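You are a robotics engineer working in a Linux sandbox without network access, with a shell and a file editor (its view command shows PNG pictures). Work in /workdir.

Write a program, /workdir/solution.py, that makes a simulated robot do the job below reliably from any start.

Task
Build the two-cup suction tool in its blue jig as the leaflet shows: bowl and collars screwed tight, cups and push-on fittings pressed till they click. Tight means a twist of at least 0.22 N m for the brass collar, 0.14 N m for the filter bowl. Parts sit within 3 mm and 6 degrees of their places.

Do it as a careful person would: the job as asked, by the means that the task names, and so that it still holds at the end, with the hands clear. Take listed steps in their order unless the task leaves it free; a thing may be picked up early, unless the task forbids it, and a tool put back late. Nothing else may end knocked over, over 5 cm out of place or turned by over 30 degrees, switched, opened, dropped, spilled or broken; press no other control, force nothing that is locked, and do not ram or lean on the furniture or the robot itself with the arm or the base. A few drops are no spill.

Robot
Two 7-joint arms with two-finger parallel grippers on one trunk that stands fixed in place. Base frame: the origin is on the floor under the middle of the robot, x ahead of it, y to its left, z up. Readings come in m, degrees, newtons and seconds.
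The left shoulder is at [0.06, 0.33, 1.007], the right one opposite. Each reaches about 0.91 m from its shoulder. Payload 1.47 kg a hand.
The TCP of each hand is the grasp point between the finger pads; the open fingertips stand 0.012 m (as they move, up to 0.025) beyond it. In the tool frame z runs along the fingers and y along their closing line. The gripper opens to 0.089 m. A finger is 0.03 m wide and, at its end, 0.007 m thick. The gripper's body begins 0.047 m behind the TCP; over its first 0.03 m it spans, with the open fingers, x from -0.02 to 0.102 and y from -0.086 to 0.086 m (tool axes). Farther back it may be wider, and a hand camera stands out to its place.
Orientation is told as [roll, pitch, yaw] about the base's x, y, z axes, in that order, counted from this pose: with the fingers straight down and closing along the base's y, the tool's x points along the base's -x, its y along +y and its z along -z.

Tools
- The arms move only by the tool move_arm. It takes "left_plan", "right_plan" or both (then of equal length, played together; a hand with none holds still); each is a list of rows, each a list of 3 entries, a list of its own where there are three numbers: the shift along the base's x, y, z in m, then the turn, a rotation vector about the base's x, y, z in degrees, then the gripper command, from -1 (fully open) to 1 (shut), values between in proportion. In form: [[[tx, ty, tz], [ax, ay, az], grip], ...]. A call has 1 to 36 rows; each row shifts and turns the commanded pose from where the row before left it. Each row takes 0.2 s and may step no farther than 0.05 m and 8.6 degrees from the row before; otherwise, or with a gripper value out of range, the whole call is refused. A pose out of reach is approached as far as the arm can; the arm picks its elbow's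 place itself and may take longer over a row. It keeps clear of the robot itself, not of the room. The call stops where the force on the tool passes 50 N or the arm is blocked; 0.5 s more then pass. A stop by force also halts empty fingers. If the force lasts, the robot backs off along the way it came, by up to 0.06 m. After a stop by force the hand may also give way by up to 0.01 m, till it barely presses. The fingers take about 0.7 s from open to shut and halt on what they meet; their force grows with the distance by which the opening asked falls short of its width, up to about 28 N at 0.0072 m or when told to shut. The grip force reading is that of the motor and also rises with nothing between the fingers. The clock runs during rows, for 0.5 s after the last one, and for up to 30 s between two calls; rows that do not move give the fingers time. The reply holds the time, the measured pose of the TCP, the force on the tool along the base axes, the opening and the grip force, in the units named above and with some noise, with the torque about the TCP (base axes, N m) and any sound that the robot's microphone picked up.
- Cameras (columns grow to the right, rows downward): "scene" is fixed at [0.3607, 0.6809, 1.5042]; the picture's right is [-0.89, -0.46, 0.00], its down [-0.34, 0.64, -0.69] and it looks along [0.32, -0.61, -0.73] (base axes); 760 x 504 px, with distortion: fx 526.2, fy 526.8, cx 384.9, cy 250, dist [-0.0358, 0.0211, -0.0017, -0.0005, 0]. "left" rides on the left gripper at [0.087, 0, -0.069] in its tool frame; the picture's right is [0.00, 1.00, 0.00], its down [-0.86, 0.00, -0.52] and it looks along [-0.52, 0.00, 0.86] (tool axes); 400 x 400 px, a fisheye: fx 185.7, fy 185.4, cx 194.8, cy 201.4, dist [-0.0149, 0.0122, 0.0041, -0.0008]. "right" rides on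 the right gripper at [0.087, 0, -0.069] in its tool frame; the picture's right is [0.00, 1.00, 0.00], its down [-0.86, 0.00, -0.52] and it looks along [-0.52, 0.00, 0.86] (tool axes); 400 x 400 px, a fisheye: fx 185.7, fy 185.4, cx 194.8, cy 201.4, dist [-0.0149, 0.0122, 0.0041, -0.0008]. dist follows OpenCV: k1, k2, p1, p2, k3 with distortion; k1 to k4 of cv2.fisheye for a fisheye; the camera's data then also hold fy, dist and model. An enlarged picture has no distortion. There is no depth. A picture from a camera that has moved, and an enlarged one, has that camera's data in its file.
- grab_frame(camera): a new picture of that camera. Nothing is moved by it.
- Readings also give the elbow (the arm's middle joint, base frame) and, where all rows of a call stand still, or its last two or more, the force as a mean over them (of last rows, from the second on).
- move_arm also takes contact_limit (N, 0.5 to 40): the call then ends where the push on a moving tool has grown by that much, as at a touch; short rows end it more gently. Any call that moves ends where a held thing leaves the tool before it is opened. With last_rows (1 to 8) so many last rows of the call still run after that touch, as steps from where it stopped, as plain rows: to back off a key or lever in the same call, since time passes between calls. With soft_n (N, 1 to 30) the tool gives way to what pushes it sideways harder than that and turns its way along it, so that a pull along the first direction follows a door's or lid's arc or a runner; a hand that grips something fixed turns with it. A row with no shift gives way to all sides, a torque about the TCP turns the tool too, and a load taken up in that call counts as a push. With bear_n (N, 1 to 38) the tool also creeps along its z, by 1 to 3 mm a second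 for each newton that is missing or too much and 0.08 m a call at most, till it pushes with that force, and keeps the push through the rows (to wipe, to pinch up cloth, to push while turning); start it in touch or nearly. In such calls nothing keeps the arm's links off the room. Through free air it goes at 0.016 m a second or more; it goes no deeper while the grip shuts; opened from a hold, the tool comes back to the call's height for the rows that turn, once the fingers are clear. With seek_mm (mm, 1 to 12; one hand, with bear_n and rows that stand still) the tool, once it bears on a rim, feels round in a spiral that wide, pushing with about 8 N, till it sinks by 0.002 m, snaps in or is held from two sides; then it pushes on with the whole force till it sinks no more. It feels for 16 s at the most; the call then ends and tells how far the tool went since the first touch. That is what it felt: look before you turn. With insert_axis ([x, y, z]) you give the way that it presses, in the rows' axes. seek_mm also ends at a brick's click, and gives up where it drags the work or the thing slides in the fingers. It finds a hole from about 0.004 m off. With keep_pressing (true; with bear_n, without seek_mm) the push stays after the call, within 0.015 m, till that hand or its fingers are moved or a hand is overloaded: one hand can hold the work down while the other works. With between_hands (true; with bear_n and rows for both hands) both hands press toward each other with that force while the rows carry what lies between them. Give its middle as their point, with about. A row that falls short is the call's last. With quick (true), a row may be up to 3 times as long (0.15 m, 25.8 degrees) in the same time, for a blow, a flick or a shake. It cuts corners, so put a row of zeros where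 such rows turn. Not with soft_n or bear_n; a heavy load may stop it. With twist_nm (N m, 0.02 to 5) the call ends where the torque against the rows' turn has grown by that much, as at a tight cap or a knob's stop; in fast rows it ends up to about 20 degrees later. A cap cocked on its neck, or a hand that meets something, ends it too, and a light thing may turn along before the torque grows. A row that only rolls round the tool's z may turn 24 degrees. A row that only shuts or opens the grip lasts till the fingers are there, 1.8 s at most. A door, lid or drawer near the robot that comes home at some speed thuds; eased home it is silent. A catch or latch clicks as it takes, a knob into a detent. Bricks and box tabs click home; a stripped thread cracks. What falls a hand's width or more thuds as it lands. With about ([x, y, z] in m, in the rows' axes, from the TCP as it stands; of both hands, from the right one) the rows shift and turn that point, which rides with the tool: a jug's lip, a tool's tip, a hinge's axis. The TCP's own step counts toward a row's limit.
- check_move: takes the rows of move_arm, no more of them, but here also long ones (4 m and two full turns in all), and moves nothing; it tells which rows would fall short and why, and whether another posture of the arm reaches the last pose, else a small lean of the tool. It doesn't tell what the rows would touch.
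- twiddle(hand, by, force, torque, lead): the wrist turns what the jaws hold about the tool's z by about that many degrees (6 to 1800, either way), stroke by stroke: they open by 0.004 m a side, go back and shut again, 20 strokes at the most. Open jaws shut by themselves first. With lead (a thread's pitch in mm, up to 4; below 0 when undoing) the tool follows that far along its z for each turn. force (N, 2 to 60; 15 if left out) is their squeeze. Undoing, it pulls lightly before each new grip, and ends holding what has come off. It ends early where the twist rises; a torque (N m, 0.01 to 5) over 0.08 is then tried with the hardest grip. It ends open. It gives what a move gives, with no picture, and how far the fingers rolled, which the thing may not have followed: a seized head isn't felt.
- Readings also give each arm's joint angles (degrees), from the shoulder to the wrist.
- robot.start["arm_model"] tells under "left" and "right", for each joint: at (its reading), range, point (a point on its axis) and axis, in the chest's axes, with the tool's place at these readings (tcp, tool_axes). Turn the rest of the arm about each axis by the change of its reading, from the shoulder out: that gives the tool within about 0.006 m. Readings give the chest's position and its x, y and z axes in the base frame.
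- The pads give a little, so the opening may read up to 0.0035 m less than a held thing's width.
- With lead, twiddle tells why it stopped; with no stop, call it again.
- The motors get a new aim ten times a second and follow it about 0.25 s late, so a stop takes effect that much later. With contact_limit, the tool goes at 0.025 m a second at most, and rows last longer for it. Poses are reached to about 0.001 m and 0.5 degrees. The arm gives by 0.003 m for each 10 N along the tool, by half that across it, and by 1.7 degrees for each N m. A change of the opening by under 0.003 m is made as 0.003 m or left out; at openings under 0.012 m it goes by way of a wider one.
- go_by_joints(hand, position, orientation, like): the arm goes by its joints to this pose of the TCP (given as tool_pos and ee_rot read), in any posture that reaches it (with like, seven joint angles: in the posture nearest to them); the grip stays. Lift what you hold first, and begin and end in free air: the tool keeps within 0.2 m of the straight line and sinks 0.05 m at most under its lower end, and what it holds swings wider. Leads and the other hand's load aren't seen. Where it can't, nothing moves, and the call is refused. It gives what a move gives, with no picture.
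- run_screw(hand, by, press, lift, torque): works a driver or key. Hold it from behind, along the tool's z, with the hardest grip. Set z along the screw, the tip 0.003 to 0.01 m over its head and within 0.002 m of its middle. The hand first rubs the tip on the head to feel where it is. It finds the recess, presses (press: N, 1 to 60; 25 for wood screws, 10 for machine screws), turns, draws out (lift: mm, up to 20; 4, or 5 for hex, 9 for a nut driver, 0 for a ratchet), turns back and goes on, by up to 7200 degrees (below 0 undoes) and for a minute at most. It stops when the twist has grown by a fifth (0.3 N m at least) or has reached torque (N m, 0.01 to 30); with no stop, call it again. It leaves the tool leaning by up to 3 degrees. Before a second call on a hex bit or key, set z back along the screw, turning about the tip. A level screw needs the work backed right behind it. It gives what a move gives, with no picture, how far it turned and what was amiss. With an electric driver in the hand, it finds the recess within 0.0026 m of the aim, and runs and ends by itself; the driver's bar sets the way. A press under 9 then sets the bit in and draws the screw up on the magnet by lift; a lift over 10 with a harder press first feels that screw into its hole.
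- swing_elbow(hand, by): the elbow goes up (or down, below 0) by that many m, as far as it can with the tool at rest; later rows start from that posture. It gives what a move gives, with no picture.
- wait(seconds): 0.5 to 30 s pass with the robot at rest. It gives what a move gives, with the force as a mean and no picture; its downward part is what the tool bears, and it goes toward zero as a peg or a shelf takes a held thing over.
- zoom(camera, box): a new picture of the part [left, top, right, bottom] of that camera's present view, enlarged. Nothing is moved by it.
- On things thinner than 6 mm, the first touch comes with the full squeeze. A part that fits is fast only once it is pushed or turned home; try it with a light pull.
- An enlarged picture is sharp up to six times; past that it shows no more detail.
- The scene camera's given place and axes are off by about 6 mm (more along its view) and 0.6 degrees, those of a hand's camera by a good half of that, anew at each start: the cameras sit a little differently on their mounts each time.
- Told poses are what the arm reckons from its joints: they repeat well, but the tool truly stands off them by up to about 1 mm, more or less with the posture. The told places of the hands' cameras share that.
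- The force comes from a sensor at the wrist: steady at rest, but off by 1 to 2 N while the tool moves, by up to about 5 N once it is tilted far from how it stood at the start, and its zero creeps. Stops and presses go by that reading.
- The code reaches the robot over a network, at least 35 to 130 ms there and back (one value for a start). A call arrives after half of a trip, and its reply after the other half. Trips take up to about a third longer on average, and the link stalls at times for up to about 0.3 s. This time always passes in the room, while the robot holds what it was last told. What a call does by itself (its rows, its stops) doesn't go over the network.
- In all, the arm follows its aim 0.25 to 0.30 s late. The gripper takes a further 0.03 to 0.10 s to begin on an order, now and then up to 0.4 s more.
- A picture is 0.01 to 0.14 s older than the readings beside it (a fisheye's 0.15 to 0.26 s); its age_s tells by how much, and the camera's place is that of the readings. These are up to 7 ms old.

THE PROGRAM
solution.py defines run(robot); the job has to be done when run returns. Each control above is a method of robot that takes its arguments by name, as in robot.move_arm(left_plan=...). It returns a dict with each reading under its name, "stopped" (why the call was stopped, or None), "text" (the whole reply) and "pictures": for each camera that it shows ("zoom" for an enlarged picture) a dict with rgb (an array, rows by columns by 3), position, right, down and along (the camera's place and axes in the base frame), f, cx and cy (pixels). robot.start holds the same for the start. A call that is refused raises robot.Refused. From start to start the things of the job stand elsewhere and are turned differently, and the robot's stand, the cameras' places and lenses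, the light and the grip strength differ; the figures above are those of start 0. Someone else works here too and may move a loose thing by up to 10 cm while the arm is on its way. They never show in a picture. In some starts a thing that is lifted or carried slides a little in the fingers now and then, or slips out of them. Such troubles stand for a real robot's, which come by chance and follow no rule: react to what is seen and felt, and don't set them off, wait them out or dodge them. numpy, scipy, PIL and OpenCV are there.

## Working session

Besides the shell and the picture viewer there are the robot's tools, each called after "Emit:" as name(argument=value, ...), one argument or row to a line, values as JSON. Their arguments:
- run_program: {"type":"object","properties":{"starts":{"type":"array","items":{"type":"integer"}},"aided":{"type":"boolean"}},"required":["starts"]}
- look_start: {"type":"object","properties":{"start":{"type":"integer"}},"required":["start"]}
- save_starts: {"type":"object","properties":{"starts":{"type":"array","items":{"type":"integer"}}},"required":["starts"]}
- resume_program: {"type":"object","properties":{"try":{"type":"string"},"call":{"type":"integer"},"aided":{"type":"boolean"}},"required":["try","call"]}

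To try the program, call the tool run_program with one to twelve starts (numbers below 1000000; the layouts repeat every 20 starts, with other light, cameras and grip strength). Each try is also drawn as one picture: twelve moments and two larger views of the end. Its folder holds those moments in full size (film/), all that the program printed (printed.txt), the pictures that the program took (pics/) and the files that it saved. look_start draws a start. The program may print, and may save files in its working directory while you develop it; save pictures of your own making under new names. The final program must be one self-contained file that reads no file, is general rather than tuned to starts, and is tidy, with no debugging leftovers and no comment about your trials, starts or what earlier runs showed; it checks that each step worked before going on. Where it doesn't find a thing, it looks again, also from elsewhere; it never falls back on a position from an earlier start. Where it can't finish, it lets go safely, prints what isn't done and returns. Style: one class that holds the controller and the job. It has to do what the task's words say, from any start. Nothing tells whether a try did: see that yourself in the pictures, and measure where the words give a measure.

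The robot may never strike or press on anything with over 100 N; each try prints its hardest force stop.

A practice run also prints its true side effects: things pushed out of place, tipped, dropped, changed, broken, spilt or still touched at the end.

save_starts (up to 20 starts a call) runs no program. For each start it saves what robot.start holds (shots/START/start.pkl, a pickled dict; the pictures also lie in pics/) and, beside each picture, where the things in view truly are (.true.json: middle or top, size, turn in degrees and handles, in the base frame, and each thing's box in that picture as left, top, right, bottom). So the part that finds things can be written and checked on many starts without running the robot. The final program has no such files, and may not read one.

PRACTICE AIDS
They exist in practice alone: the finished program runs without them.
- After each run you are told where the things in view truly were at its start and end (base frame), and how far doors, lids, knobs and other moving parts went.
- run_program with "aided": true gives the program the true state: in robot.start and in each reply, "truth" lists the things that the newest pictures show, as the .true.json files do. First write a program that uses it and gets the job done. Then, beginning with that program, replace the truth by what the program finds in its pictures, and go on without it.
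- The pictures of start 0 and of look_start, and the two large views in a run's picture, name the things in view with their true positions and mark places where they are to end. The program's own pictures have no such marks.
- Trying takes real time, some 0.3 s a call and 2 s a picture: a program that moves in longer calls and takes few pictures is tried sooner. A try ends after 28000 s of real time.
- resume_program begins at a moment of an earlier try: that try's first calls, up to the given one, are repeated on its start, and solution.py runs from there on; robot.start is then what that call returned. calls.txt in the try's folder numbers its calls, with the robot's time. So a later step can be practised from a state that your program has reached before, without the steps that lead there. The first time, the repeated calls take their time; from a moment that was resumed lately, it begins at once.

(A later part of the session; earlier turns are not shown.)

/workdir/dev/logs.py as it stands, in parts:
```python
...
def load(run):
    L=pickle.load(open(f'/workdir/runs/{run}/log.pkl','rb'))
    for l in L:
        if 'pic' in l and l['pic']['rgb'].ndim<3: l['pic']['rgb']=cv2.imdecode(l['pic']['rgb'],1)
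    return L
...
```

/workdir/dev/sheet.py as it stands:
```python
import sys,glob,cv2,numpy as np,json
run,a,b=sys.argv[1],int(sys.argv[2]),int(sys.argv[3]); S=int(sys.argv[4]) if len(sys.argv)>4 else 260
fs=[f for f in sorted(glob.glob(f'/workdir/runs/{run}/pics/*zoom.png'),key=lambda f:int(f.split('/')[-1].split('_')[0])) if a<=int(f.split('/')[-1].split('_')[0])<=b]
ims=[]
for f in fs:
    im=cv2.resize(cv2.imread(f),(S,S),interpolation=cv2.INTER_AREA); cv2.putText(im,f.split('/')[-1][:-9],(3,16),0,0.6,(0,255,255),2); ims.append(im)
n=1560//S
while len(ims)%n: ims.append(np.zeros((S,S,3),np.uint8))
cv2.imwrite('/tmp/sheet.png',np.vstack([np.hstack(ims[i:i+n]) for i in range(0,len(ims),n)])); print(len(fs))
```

View /tmp/sheet.png

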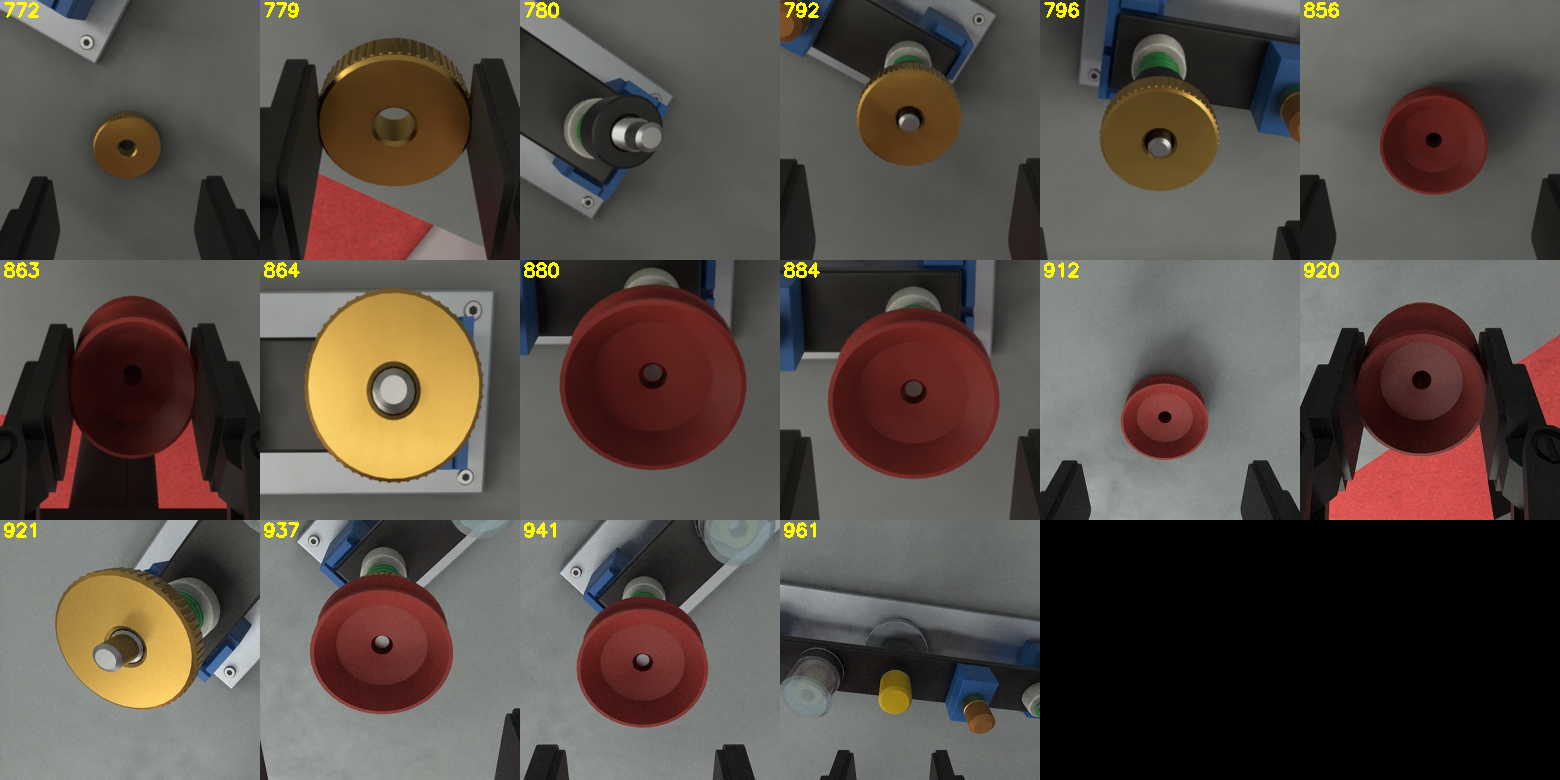

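View /workdir/runs/072_start234/film.png

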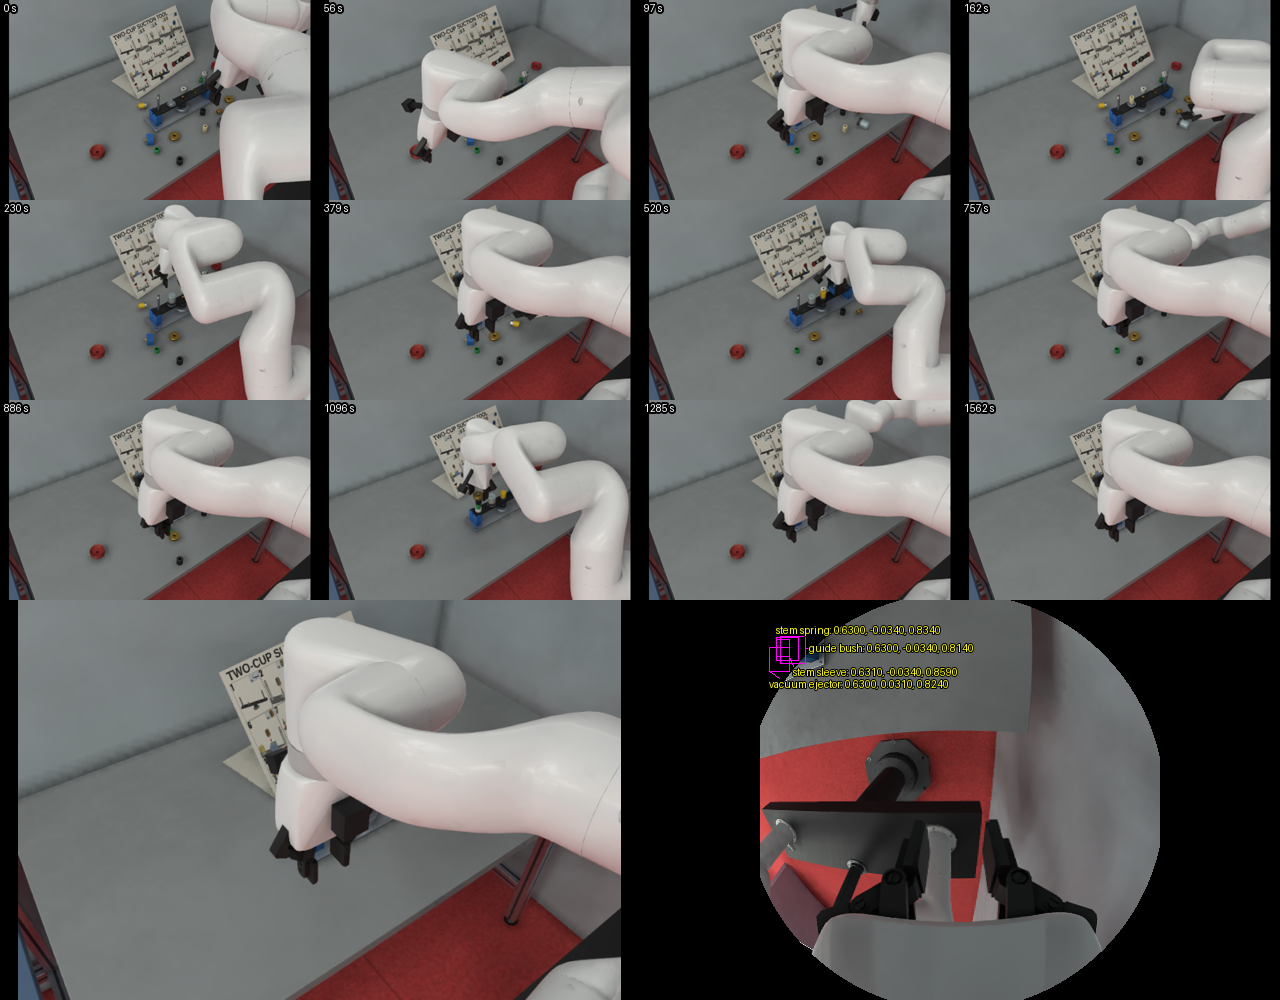

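```bash
cd /workdir; python3 dev/sheet.py 072_start234 610 735 260
```

```text
16
```

View /tmp/sheet.png

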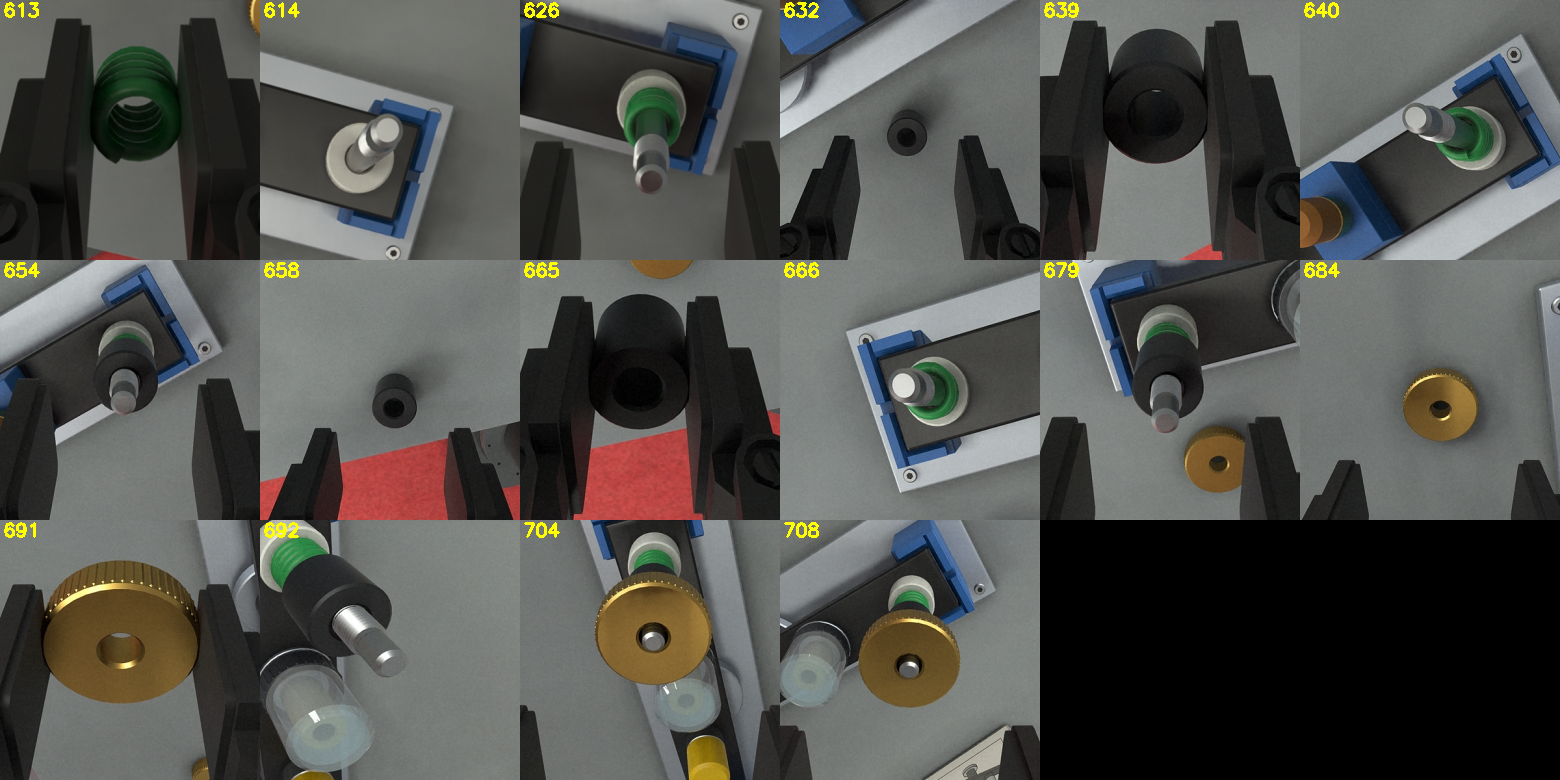

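```bash
cd /workdir/dev; cat > t94.py <<'EOF'
import glob,re,sys,pickle,numpy as np
for run in sys.argv[1:]:
  for r in sorted(glob.glob(f'/workdir/runs/{run}_*')):
    L=open(r+'/notes.txt').read().splitlines()
    log=pickle.load(open(r+'/log.pkl','rb'))
    first=next((int(l.split()[0]) for l in L if 'advance cup' in l),None)
    if first is None: continue
    for e in log:
        if e['tag']!='come_down' or e['call']<first: continue
        p,A=e['tool']; tilt=np.degrees(np.arctan2(A[2,0],-A[2,2])); yaw=(np.degrees(np.arctan2(A[1,1],A[0,1]))-90)%360
        seg=[]
        for l in L:
            if int(l.split()[0])>=e['call']:
                if ' advance ' in l or 'TROUBLE' in l or ('barerr' in l and seg and any('bear' in x for x in seg)): seg.append(l); break
                seg.append(l)
        B=[[float(x) for x in re.findall(r'-?\d+\.\d*',l.split('bear')[1])] for l in seg if ' bear ' in l]
        be=[l.split('barerr')[1] for l in seg if 'barerr' in l][:1]
        if not B: continue
        B=np.array(B); ok=any('snap' in l for l in seg)
        k=-2 if ok and len(B)>1 else -1
        print(r[-12:],e['hand'][0],'tilt',round(tilt),'yaw',round(yaw),'err',*be,'drift',B[k,:3],'F',B[k,3:].round(),'' if ok else 'NOCLICK')
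EOF
python3 t94.py 064 069
```

```text
064_start112 l tilt 10 yaw 180 err  [ 0.4 -0. ] drift [-0.1 -0.1 -0.4] F [ 0. -0. 12.] 
064_start112 r tilt 20 yaw 195 err  [-1.5 -0.6] drift [ -0.7  -0.3 -10.4] F [-2. -1. 24.] 
064_start113 l tilt 10 yaw 165 err  [-0.2  0.7] drift [  0.5   0.8 -16.9] F [ 4.  1. 30.] NOCLICK
064_start113 l tilt 10 yaw 195 err  [0.2 0.4] drift [-0.1  0.  -1.3] F [-1.  1. 20.] 
064_start113 r tilt 10 yaw 195 err  [0.1 0.6] drift [ 0.3  0.3 -3. ] F [ 1.  0. 22.] 
064_start114 r tilt 10 yaw 180 err  [-2.4  1.1] drift [ 0.2 -0.6 -3.7] F [ 0. -2. 23.] 
064_start114 l tilt 0 yaw 135 err  [-0.1  0.1] drift [ 0.  -0.2 -0.6] F [-1.  0. 24.] 
064_start115 l tilt 10 yaw 165 err  [-1.4 -1. ] drift [-0.1 -0.7 -1.9] F [-0. -0. 13.] 
064_start115 r tilt 20 yaw 195 err  [-0.6  0.8] drift [-1.2 -0.8 -9.8] F [-2. -1. 26.] 
064_start116 l tilt 10 yaw 135 err  [-0.1 -1.2] drift [-0.1 -0.6 -1.4] F [ 0. -1. 12.] 
064_start116 l tilt 0 yaw 165 err  [-1.3 -0.8] drift [ 0.   0.3 -0.5] F [-1.  0. 18.] 
064_start117 r tilt -15 yaw 60 err  [-1.8  0.4] drift [ -1.2  -2.  -11. ] F [-0. -1. 26.] NOCLICK
064_start117 r tilt 10 yaw 180 err  [-1.5 -0.2] drift [-0.2  0.1 -3.7] F [-1. -1. 29.] NOCLICK
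064_start117 r tilt 10 yaw 210 err  [-1.3 -0.4] drift [-0.5  0.2 -0.9] F [-1.  0. 19.] 
064_start117 l tilt 10 yaw 195 err  [0.2 0.2] drift [-0.1  0.4 -2.1] F [ 1.  0. 10.] 
064_start118 l tilt 0 yaw 210 err  [-0.7  0.7] drift [-0.7 -0.2 -1.1] F [-1.  0. 29.] 
064_start118 r tilt 10 yaw 195 err  [ 0.3 -1.4] drift [ 0.2  0.5 -2.9] F [-0.  0. 22.] 
064_start119 l tilt 0 yaw 105 err  [-0.9  1.4] drift [-0.2  0.  -0.6] F [-0. -0. 17.] 
064_start119 r tilt 20 yaw 195 err  [ 0.9 -0.3] drift [-0.8  0.3 -9. ] F [-3. -1. 16.] 
064_start120 l tilt 0 yaw 225 err  [-0.6 -0.4] drift [-0.2 -0.3 -0.8] F [-2.  0. 19.] 
064_start120 r tilt 10 yaw 195 err  [-0.9 -1.5] drift [ 0.7 -0.7 -3.6] F [ 1. -1. 22.] 
064_start121 l tilt 0 yaw 135 err  [-0.8 -0.6] drift [ 0.   0.1 -0.5] F [-2.  0. 17.] 
064_start121 r tilt 20 yaw 195 err  [-2.7 -0.3] drift [ -0.7  -0.2 -10. ] F [-2. -0. 22.] 
064_start122 l tilt 30 yaw 150 err  [-0.2  0.8] drift [-0.6 -0.5 -9.7] F [-2. -0. 26.] 
064_start122 l tilt 20 yaw 180 err  [0.2 0.8] drift [-0.5 -0.1 -6.8] F [ 1. -0. 14.] 
064_start123 r tilt 10 yaw 210 err  [-1.4  1.4] drift [ 0.1 -0.6 -0.7] F [ 1. -0. 12.] 
064_start123 l tilt 0 yaw 165 err  [-0.3 -0.3] drift [-3.  -5.5 -4.5] F [ -7. -11.  31.] 
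069_start141 l tilt 0 yaw 135 err  [0.3 0. ] drift [-0.8  0.3 -1.1] F [-2. -0. 29.] 
069_start141 r tilt 20 yaw 195 err  [-0.1 -0.5] drift [-0.4  0.  -0.5] F [-1.  0. 25.] 
069_start142 l tilt 30 yaw 150 err  [-0.4  0.7] drift [-0.6  0.1 -0.3] F [-1.  0. 19.] 
069_start142 l tilt 20 yaw 180 err  [-0.8 -0.1] drift [-0.4 -0.1 -0.3] F [ 0.  0. 16.] 
069_start146 r tilt 0 yaw 105 err  [0.1 0.4] drift [-1.  -0.3 -1. ] F [-3. -0. 21.] 
069_start146 l tilt 0 yaw 195 err  [-0.6  1.7] drift [-1.   0.9 -1.7] F [-3.  2. 30.] 
069_start151 r tilt 20 yaw 225 err  [-2.6  0.5] drift [-0.2 -0.4 -0.7] F [-1. -1. 25.] 
069_start151 l tilt 0 yaw 180 err  [ 0.9 -0.4] drift [-0.4  0.  -0.7] F [-0. -0. 20.] 
069_start152 l tilt 10 yaw 180 err  [-1.7  0.6] drift [-0.1  0.3 -0.4] F [-0.  0. 15.] 
069_start152 r tilt 20 yaw 195 err  [-0.5 -0.9] drift [-0.2  0.1 -0.4] F [ 0.  0. 17.] 
069_start153 l tilt 10 yaw 165 err  [-1.3 -0.8] drift [-0.2 -1.2 -3.4] F [-0. -2. 31.] NOCLICK
069_start153 l tilt 10 yaw 195 err  [-1.  -0.8] drift [ 0.2 -1.5 -1.9] F [ 1. -3. 23.] 
069_start153 r tilt 10 yaw 180 err  [0.7 0.7] drift [ 0.1 -0.7 -1.1] F [-1. -1. 25.] 
069_start154 r tilt 10 yaw 180 err  [-1.3  0.9] drift [ 0.  -0.6 -0.4] F [-0. -1. 26.] 
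069_start154 l tilt 0 yaw 135 err  [-0.2  0.3] drift [-0.4 -0.5 -0.7] F [-1. -0. 22.] 
069_start155 l tilt 10 yaw 165 err  [-1.2  1. ] drift [-0.1  0.8 -0.5] F [ 1.  1. 14.] 
069_start155 r tilt 20 yaw 195 err  [ 0.3 -1. ] drift [ 0.7 -3.5 -4.3] F [ 2. -6. 27.] NOCLICK
069_start155 r tilt 20 yaw 225 err  [ 0.8 -1. ] drift [ 1.3 -1.4 -3.8] F [ 1. -3. 27.] NOCLICK
069_start155 r tilt 30 yaw 165 err  [ 0.3 -0.4] drift [-0.7 -3.  -3.7] F [-2. -6. 24.] 
069_start157 r tilt 10 yaw 210 err  [0.5 1.7] drift [-0.2  0.  -0.3] F [ 0. -0. 12.] 
069_start157 l tilt 10 yaw 195 err  [0.5 0.1] drift [-0.4  2.2 -2.5] F [-1.  3. 16.] 
069_start159 l tilt -1 yaw 90 err  [-3.9 -1.5] drift [-0.5  0.3 -1. ] F [-1.  1. 21.] 
069_start159 r tilt 20 yaw 195 err  [ 1.4 -0.7] drift [-0.4 -0.4 -0.3] F [-2. -1. 26.] 
069_start162 l tilt 30 yaw 150 err  [-1.1  0.2] drift [-0.1  0.2 -0.7] F [-0.  1. 18.] 
069_start162 l tilt 20 yaw 180 err  [-0.3  0.3] drift [-0.1  0.1 -0.2] F [ 0.  1. 18.] 
069_start204 l tilt 10 yaw 195 err  [-0.4 -0. ] drift [-0.1  0.3 -0.4] F [-1.  1. 25.] 
069_start204 r tilt 10 yaw 195 err  [ 1.  -0.7] drift [ 0.  -0.1 -0.4] F [ 1. -0. 27.] 
```

```bash
cd /workdir; cmp solution.py dev/final_072.py && echo same; wc solution.py; python3 -m py_compile solution.py && echo compiles; grep -n -i -E "truth|open\(|pickle|imwrite|\.save\(|start [0-9]|trial|debug|TODO|aided|np\.load|json" solution.py | head -20; grep -n -E "^class |^def " solution.py; ls; ls -t tries 2>/dev/null | head
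```

```text
same
  2252  14376 120505 solution.py
compiles
1460:            trials = [(index, yaw) for index, (point, _) in enumerate(spots)
1462:            if not trials:
1464:            indices, yaws = map(np.array, zip(*trials))
29:def turn(vector):
34:def attitude(poses):
42:def heading(vector):
46:def unit(vectors):
50:def wrap(angle):
54:def raised(pose, height, way=UP):
58:def between(start, goal, pace=0.04, swing=7.5):
65:def box(xs, ys, zs, paint=None, axes=np.eye(3), origin=(0, 0, 0)):
72:def drum(radius, zs, paint=None, x=0, y=0):
79:def placed(solids, position, axes, margin=0.0):
85:def distance(points, solid):
96:def top_of(solid):
100:def skin(solid, spacing):
111:def fingertip(width):
116:def hand_solids(width):
138:def hand_points(millimetres):
144:def hidden(points, eye, solids):
163:def contours(solid, eye, spacing):
186:def pixels(view, points):
191:def sample(image, places):
199:def moved(points, change, pivot, axes=np.eye(3)):
204:def shifted(body, change, pivot, axes=np.eye(3)):
210:def grid(half, step, dimensions):
214:def on_level(view, places, level):
220:def silhouette(view, solid):
226:def cover(view, solids):
235:def stack(paint, radius, low, high, below=0.0, above=0.0, x=0, y=0):
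245:def bore(radius, *levels, x=0):
250:def part(look, hull, **traits):
258:def tube(paint, radius, height, chamfer, hole, **traits):
301:def step(kind, along, entry, rest, seat, bite=None, tips=12, click=False, twist=None, run=None):
312:def leaflet_steps():
367:def middle(body):
371:def solids_of(body, which="hull", margin=0.0):
375:def resting(kind, axes, point):
381:def postures(kind):
391:def slopes(kind):
398:def lift_of(kind, normal):
404:def slimmest(kind):
408:def upright(body):
412:def on_round_end(body):
416:def leans(body):
420:def in_hand(body, position, axes):
427:def in_room(held, position, axes):
431:def setting(held, normal, points, yaws):
440:def touching(point, tips, yaws, tilts):
448:def behind(points, way, yaw, tilt, share):
459:def pinch(body, yaw, tilt, tipping=False, offset=(0, 0)):
494:class Builder:
2251:def run(robot):
__pycache__
dev
pics
runs
shots
solution.py
start0
```

```bash
cd /workdir; sed -n 1,260p solution.py
```

```text
"""Builds the two-cup suction tool in its jig, step by step as the leaflet shows.

A pose is (x, y, z, yaw, tilt): the TCP, the heading of the hand and its lean about the closing
line, in m and degrees. A body is a part, the jig or the leaflet: a kind, a position and axes.
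"""
import re
from contextlib import suppress
from copy import copy
from functools import lru_cache
from itertools import combinations, product
from types import SimpleNamespace as Record

import cv2
import numpy as np
from scipy.optimize import least_squares
from scipy.spatial.transform import Rotation

MM = 0.001
UP = np.array([0.0, 0.0, 1.0])
HANDS = ("left", "right")
OPEN = 0.089
CAMERA_AT = np.array([0.087, 0.0, -0.069])
CAMERA_AXES = np.array([[0, 1, 0], [-0.8555, 0, -0.5178], [-0.5178, 0, 0.8555]]).T
UPRIGHT_ARM = [0, 0, 0, 90, 0, 70, 0]
CORNERS = np.array(list(product((-1.0, 1.0), repeat=3)))
RINGS = np.array([[np.cos(a), np.sin(a), z] for a in np.arange(24) * np.pi / 12 for z in (-1, 1)])


def turn(vector):
    """The matrix of a rotation vector in degrees."""
    return Rotation.from_rotvec(vector, degrees=True).as_matrix()


def attitude(poses):
    """The tool's axes at one pose or many."""
    yaw, tilt = np.radians(poses[..., 3]), np.radians(poses[..., 4])
    cy, sy, ct, st = np.cos(yaw), np.sin(yaw), np.cos(tilt), np.sin(tilt)
    rows = [[-cy * ct, -sy, -cy * st], [-sy * ct, cy, -sy * st], [st, 0 * st, -ct]]
    return np.moveaxis(np.array(rows), (0, 1), (-2, -1))


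def heading(vector):
    return np.degrees(np.arctan2(vector[..., 1], vector[..., 0]))


def unit(vectors):
    return vectors / (np.linalg.norm(vectors, axis=-1, keepdims=True) + 1e-12)


def wrap(angle):
    return (angle + 180) % 360 - 180


def raised(pose, height, way=UP):
    return pose + np.append(height * way, (0, 0))


def between(start, goal, pace=0.04, swing=7.5):
    """Evenly spaced poses after start, up to goal."""
    step = goal - start
    count = int(np.ceil(max(np.linalg.norm(step[:3]) / pace, np.hypot(*step[3:]) / swing, 1)))
    return start + np.arange(1, count + 1)[:, None] / count * step


def box(xs, ys, zs, paint=None, axes=np.eye(3), origin=(0, 0, 0)):
    """A solid from its extents in mm."""
    low, high = np.sort(np.array([xs, ys, zs], float)).T * MM
    return Record(centre=np.array(origin) * MM + axes @ (low + high) / 2, axes=axes,
                  half=(high - low) / 2, round=False, paint=paint)


def drum(radius, zs, paint=None, x=0, y=0):
    """An upright cylinder, in mm."""
    solid = box((x - radius, x + radius), (y - radius, y + radius), zs, paint)
    solid.round = True
    return solid


def placed(solids, position, axes, margin=0.0):
    """The solids of a body, moved to its place and grown by a margin."""
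    return [Record(centre=position + axes @ s.centre, axes=axes @ s.axes, half=s.half + margin,
                   round=s.round, paint=s.paint) for s in solids]


def distance(points, solid):
    """Signed distances of points from a solid."""
    local = (points - solid.centre) @ solid.axes
    if solid.round:
        over = np.stack([np.hypot(local[:, 0], local[:, 1]) - solid.half[0],
                         np.abs(local[:, 2]) - solid.half[2]], 1)
    else:
        over = np.abs(local) - solid.half
    return np.linalg.norm(np.maximum(over, 0), axis=1) + np.minimum(over.max(1), 0)


def top_of(solid):
    return solid.centre[2] + np.abs(solid.axes[2]) @ solid.half


def skin(solid, spacing):
    """Points on the surface of a solid, its edges included."""
    counts = np.ceil(2 * solid.half / spacing).astype(int) + 1
    grid = np.stack(np.meshgrid(*(np.linspace(-1, 1, n) for n in counts)), -1).reshape(-1, 3)
    grid = grid[np.abs(grid).max(1) > 0.999]
    if solid.round:
        flat = grid[:, :2]
        flat *= (np.abs(flat).max(1) / np.maximum(np.hypot(*flat.T), 1e-9))[:, None]
    return solid.centre + (grid * solid.half) @ solid.axes.T


def fingertip(width):
    """How far the fingertips stand beyond the TCP at an opening."""
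    return np.sqrt(0.055 ** 2 - (width / 2 - 0.009) ** 2) - 0.030


def hand_solids(width):
    """Fingers, links, body and camera of a hand, in the tool's axes."""
    half, tip = width / 2 / MM, fingertip(width) / MM
    knuckle = np.array([54 + 0.74 * half, np.interp(half, (0, 27, 45), (-41, -55, -72))])
    solids = [box((-27, 27), (-52, 52), (-82, -47)), box((-35, 35), (-52, 52), (-135, -82)),
              box((-58, -33), (-15, 15), (-120, -83)),
              box((-14, 14), (-14, 14), (-27, 0), axes=turn([0, -31, 0]), origin=(84, 0, -73)),
              box((-60, 0), (-6, 6), (-6, 6), axes=turn([0, -33, 0]), origin=(82, 0, -90))]
    for side in (-1, 1):
        solids.append(box((-15.5, 15.5), side * np.array([half, half + 7]), (tip - 11, tip)))
        solids.append(box((-15.5, 15.5), side * np.array([half, half + 14]), (tip - 40, tip - 11)))
        solids.append(box((-15, 15), side * np.array([half, half + 18]), (-50, tip - 40)))
        for start in (np.array([half + 18, tip - 45]), np.array([50, knuckle[1] - 22])):
            span = (knuckle - start) * (side, 1)
            axes = turn([np.degrees(np.arctan2(span[1], span[0])), 0, 0])
            inward = side * (-10 if span[1] < 0 else 10)
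            solids.append(box((-8, 8), (0, np.hypot(*span)), (0, inward), axes=axes,
                              origin=(0, side * start[0], start[1])))
    return solids


@lru_cache(maxsize=None)
def hand_points(millimetres):
    """Points on the outside of a hand at an opening."""
    return np.vstack([skin(solid, 0.007 if solid.centre[2] > -0.09 else 0.014)
                      for solid in hand_solids(millimetres * MM)])


def hidden(points, eye, solids):
    """Which points lie behind or inside any of the solids, seen from the eye."""
    result = np.zeros(len(points), bool)
    for solid in solids:
        half = solid.half - 0.3 * MM
        if half.min() <= 0:
            continue
        start, ray = (eye - solid.centre) @ solid.axes, (points - eye) @ solid.axes + 1e-12
        ends = np.sort([(-half - start) / ray, (half - start) / ray], 0)
        enter, leave = ends[0].max(1), ends[1].min(1)
        if solid.round:
            a, b = (ray[:, :2] ** 2).sum(1), ray[:, :2] @ start[:2]
            square = b ** 2 - a * (start[:2] @ start[:2] - half[0] ** 2)
            root = np.sqrt(np.maximum(square, 0))
            enter, leave = np.maximum(enter, (-b - root) / a), np.minimum(leave, (-b + root) / a)
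        result |= (enter < leave) & (enter < 1) & (leave > 0)
    return result


def contours(solid, eye, spacing):
    """Points on the edges and the outline of a solid, and the edges' directions there."""
    half, points, ways, lines = solid.half, [], [], []
    if solid.round:
        angles = np.linspace(0, 2 * np.pi, max(12, int(2 * np.pi * half[0] / spacing)), endpoint=False)
        ring = np.stack([np.cos(angles), np.sin(angles), 0 * angles], 1)
        for level in {-half[2], half[2]}:
            points.append(ring * half[0] + level * UP)
            ways.append(np.cross(UP, ring))
        local = (eye - solid.centre) @ solid.axes
        spread = np.arccos(min(half[0] / np.hypot(*local[:2]), 1))
        for angle in np.arctan2(local[1], local[0]) + np.array([-spread, spread]):
            lines.append((half[0] * np.array([np.cos(angle), np.sin(angle), 0]), 2))
    else:
        lines = [(np.roll([0, a, b], axis) * half, axis) for axis in range(3) for a in (-1, 1) for b in (-1, 1)]
    for middle, axis in lines:
        count = int(2 * half[axis] / spacing)
        way = np.tile(np.eye(3)[axis], (count, 1))
        points.append(middle + way * ((np.arange(count)[:, None] + 0.5) / max(count, 1) * 2 - 1) * half[axis])
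        ways.append(way)
    return solid.centre + np.vstack(points) @ solid.axes.T, np.vstack(ways) @ solid.axes.T


def pixels(view, points):
    local = (points - view.position) @ view.axes
    return view.f * local[..., :2] / np.maximum(local[..., 2:], 0.01) + view.middle


def sample(image, places):
    """The image's values at pixel places of any shape."""
    flat = places.reshape(-1, 2).astype(np.float32)
    padded = np.vstack([flat, np.zeros((512 - len(flat) % 512, 2), np.float32)]).reshape(-1, 512, 2)
    values = cv2.remap(image, padded, None, cv2.INTER_LINEAR, borderMode=cv2.BORDER_REPLICATE)
    return values.reshape(-1, *image.shape[2:])[:len(flat)].reshape(*places.shape[:-1], *image.shape[2:])


def moved(points, change, pivot, axes=np.eye(3)):
    """Points after a shift (mm) and a turn (degrees) about a pivot, both told in the given axes."""
    return (points - pivot) @ turn(axes @ change[3:6]).T + pivot + axes @ change[:3] * MM


def shifted(body, change, pivot, axes=np.eye(3)):
    """A body after the same kind of change."""
    return Record(kind=body.kind, position=moved(body.position, change, pivot, axes),
                  axes=turn(axes @ change[3:6]) @ body.axes)


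def grid(half, step, dimensions):
    return np.array(list(product(np.arange(-half, half + step / 2, step), repeat=dimensions)))


def on_level(view, places, level):
    """The points at a height that pixel places show."""
    rays = np.concatenate([(places - view.middle) / view.f, np.ones_like(places[..., :1])], -1) @ view.axes.T
    return view.position + rays * ((level - view.position[2]) / np.minimum(rays[..., 2:], -1e-3))


def silhouette(view, solid):
    """The corners, in pixels, of the convex outline of a solid."""
    corners = (RINGS if solid.round else CORNERS) * solid.half @ solid.axes.T + solid.centre
    return cv2.convexHull(pixels(view, corners).astype(np.float32))[:, 0]


def cover(view, solids):
    """A mask of the pixels that solids take up."""
    mask = np.zeros(view.image.shape[:2], np.uint8)
    for solid in solids:
        if ((solid.centre - view.position) @ view.axes[:, 2]) > 0:
            cv2.fillConvexPoly(mask, np.round(16 * silhouette(view, solid)).astype(np.int32), 1, shift=4)
    return mask > 0


def stack(paint, radius, low, high, below=0.0, above=0.0, x=0, y=0):
    """A cylinder with chamfers at its lower and upper ends, in mm."""
    solids, middle = [drum(radius, (low + below, high - above), paint, x, y)], (low + high) / 2
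    if below:
        solids.append(drum(radius - below, (low, middle), paint, x, y))
    if above:
        solids.append(drum(radius - above, (middle, high), paint, x, y))
    return solids


def bore(radius, *levels, x=0):
    """The rims of a hole."""
    return [drum(radius, (level, level), "hole", x) for level in levels]


def part(look, hull, **traits):
    """A kind of part: how it looks, the room that it takes and how it is handled."""
    height = max(solid.centre[2] + solid.half[2] for solid in hull)
    return Record(**{"look": look, "hull": hull, "height": height, "girth": 2 * hull[0].half[:2],
                     "round": hull[0].round, "either_way": False, "marks": [look[0].paint],
                     "squeeze": 0.01, "give": 0.001, **traits})


def tube(paint, radius, height, chamfer, hole, **traits):
    """A kind of part that is the same at both ends."""
    look = stack(paint, radius, 0, height, chamfer, chamfer) + bore(hole, 0, height)
```

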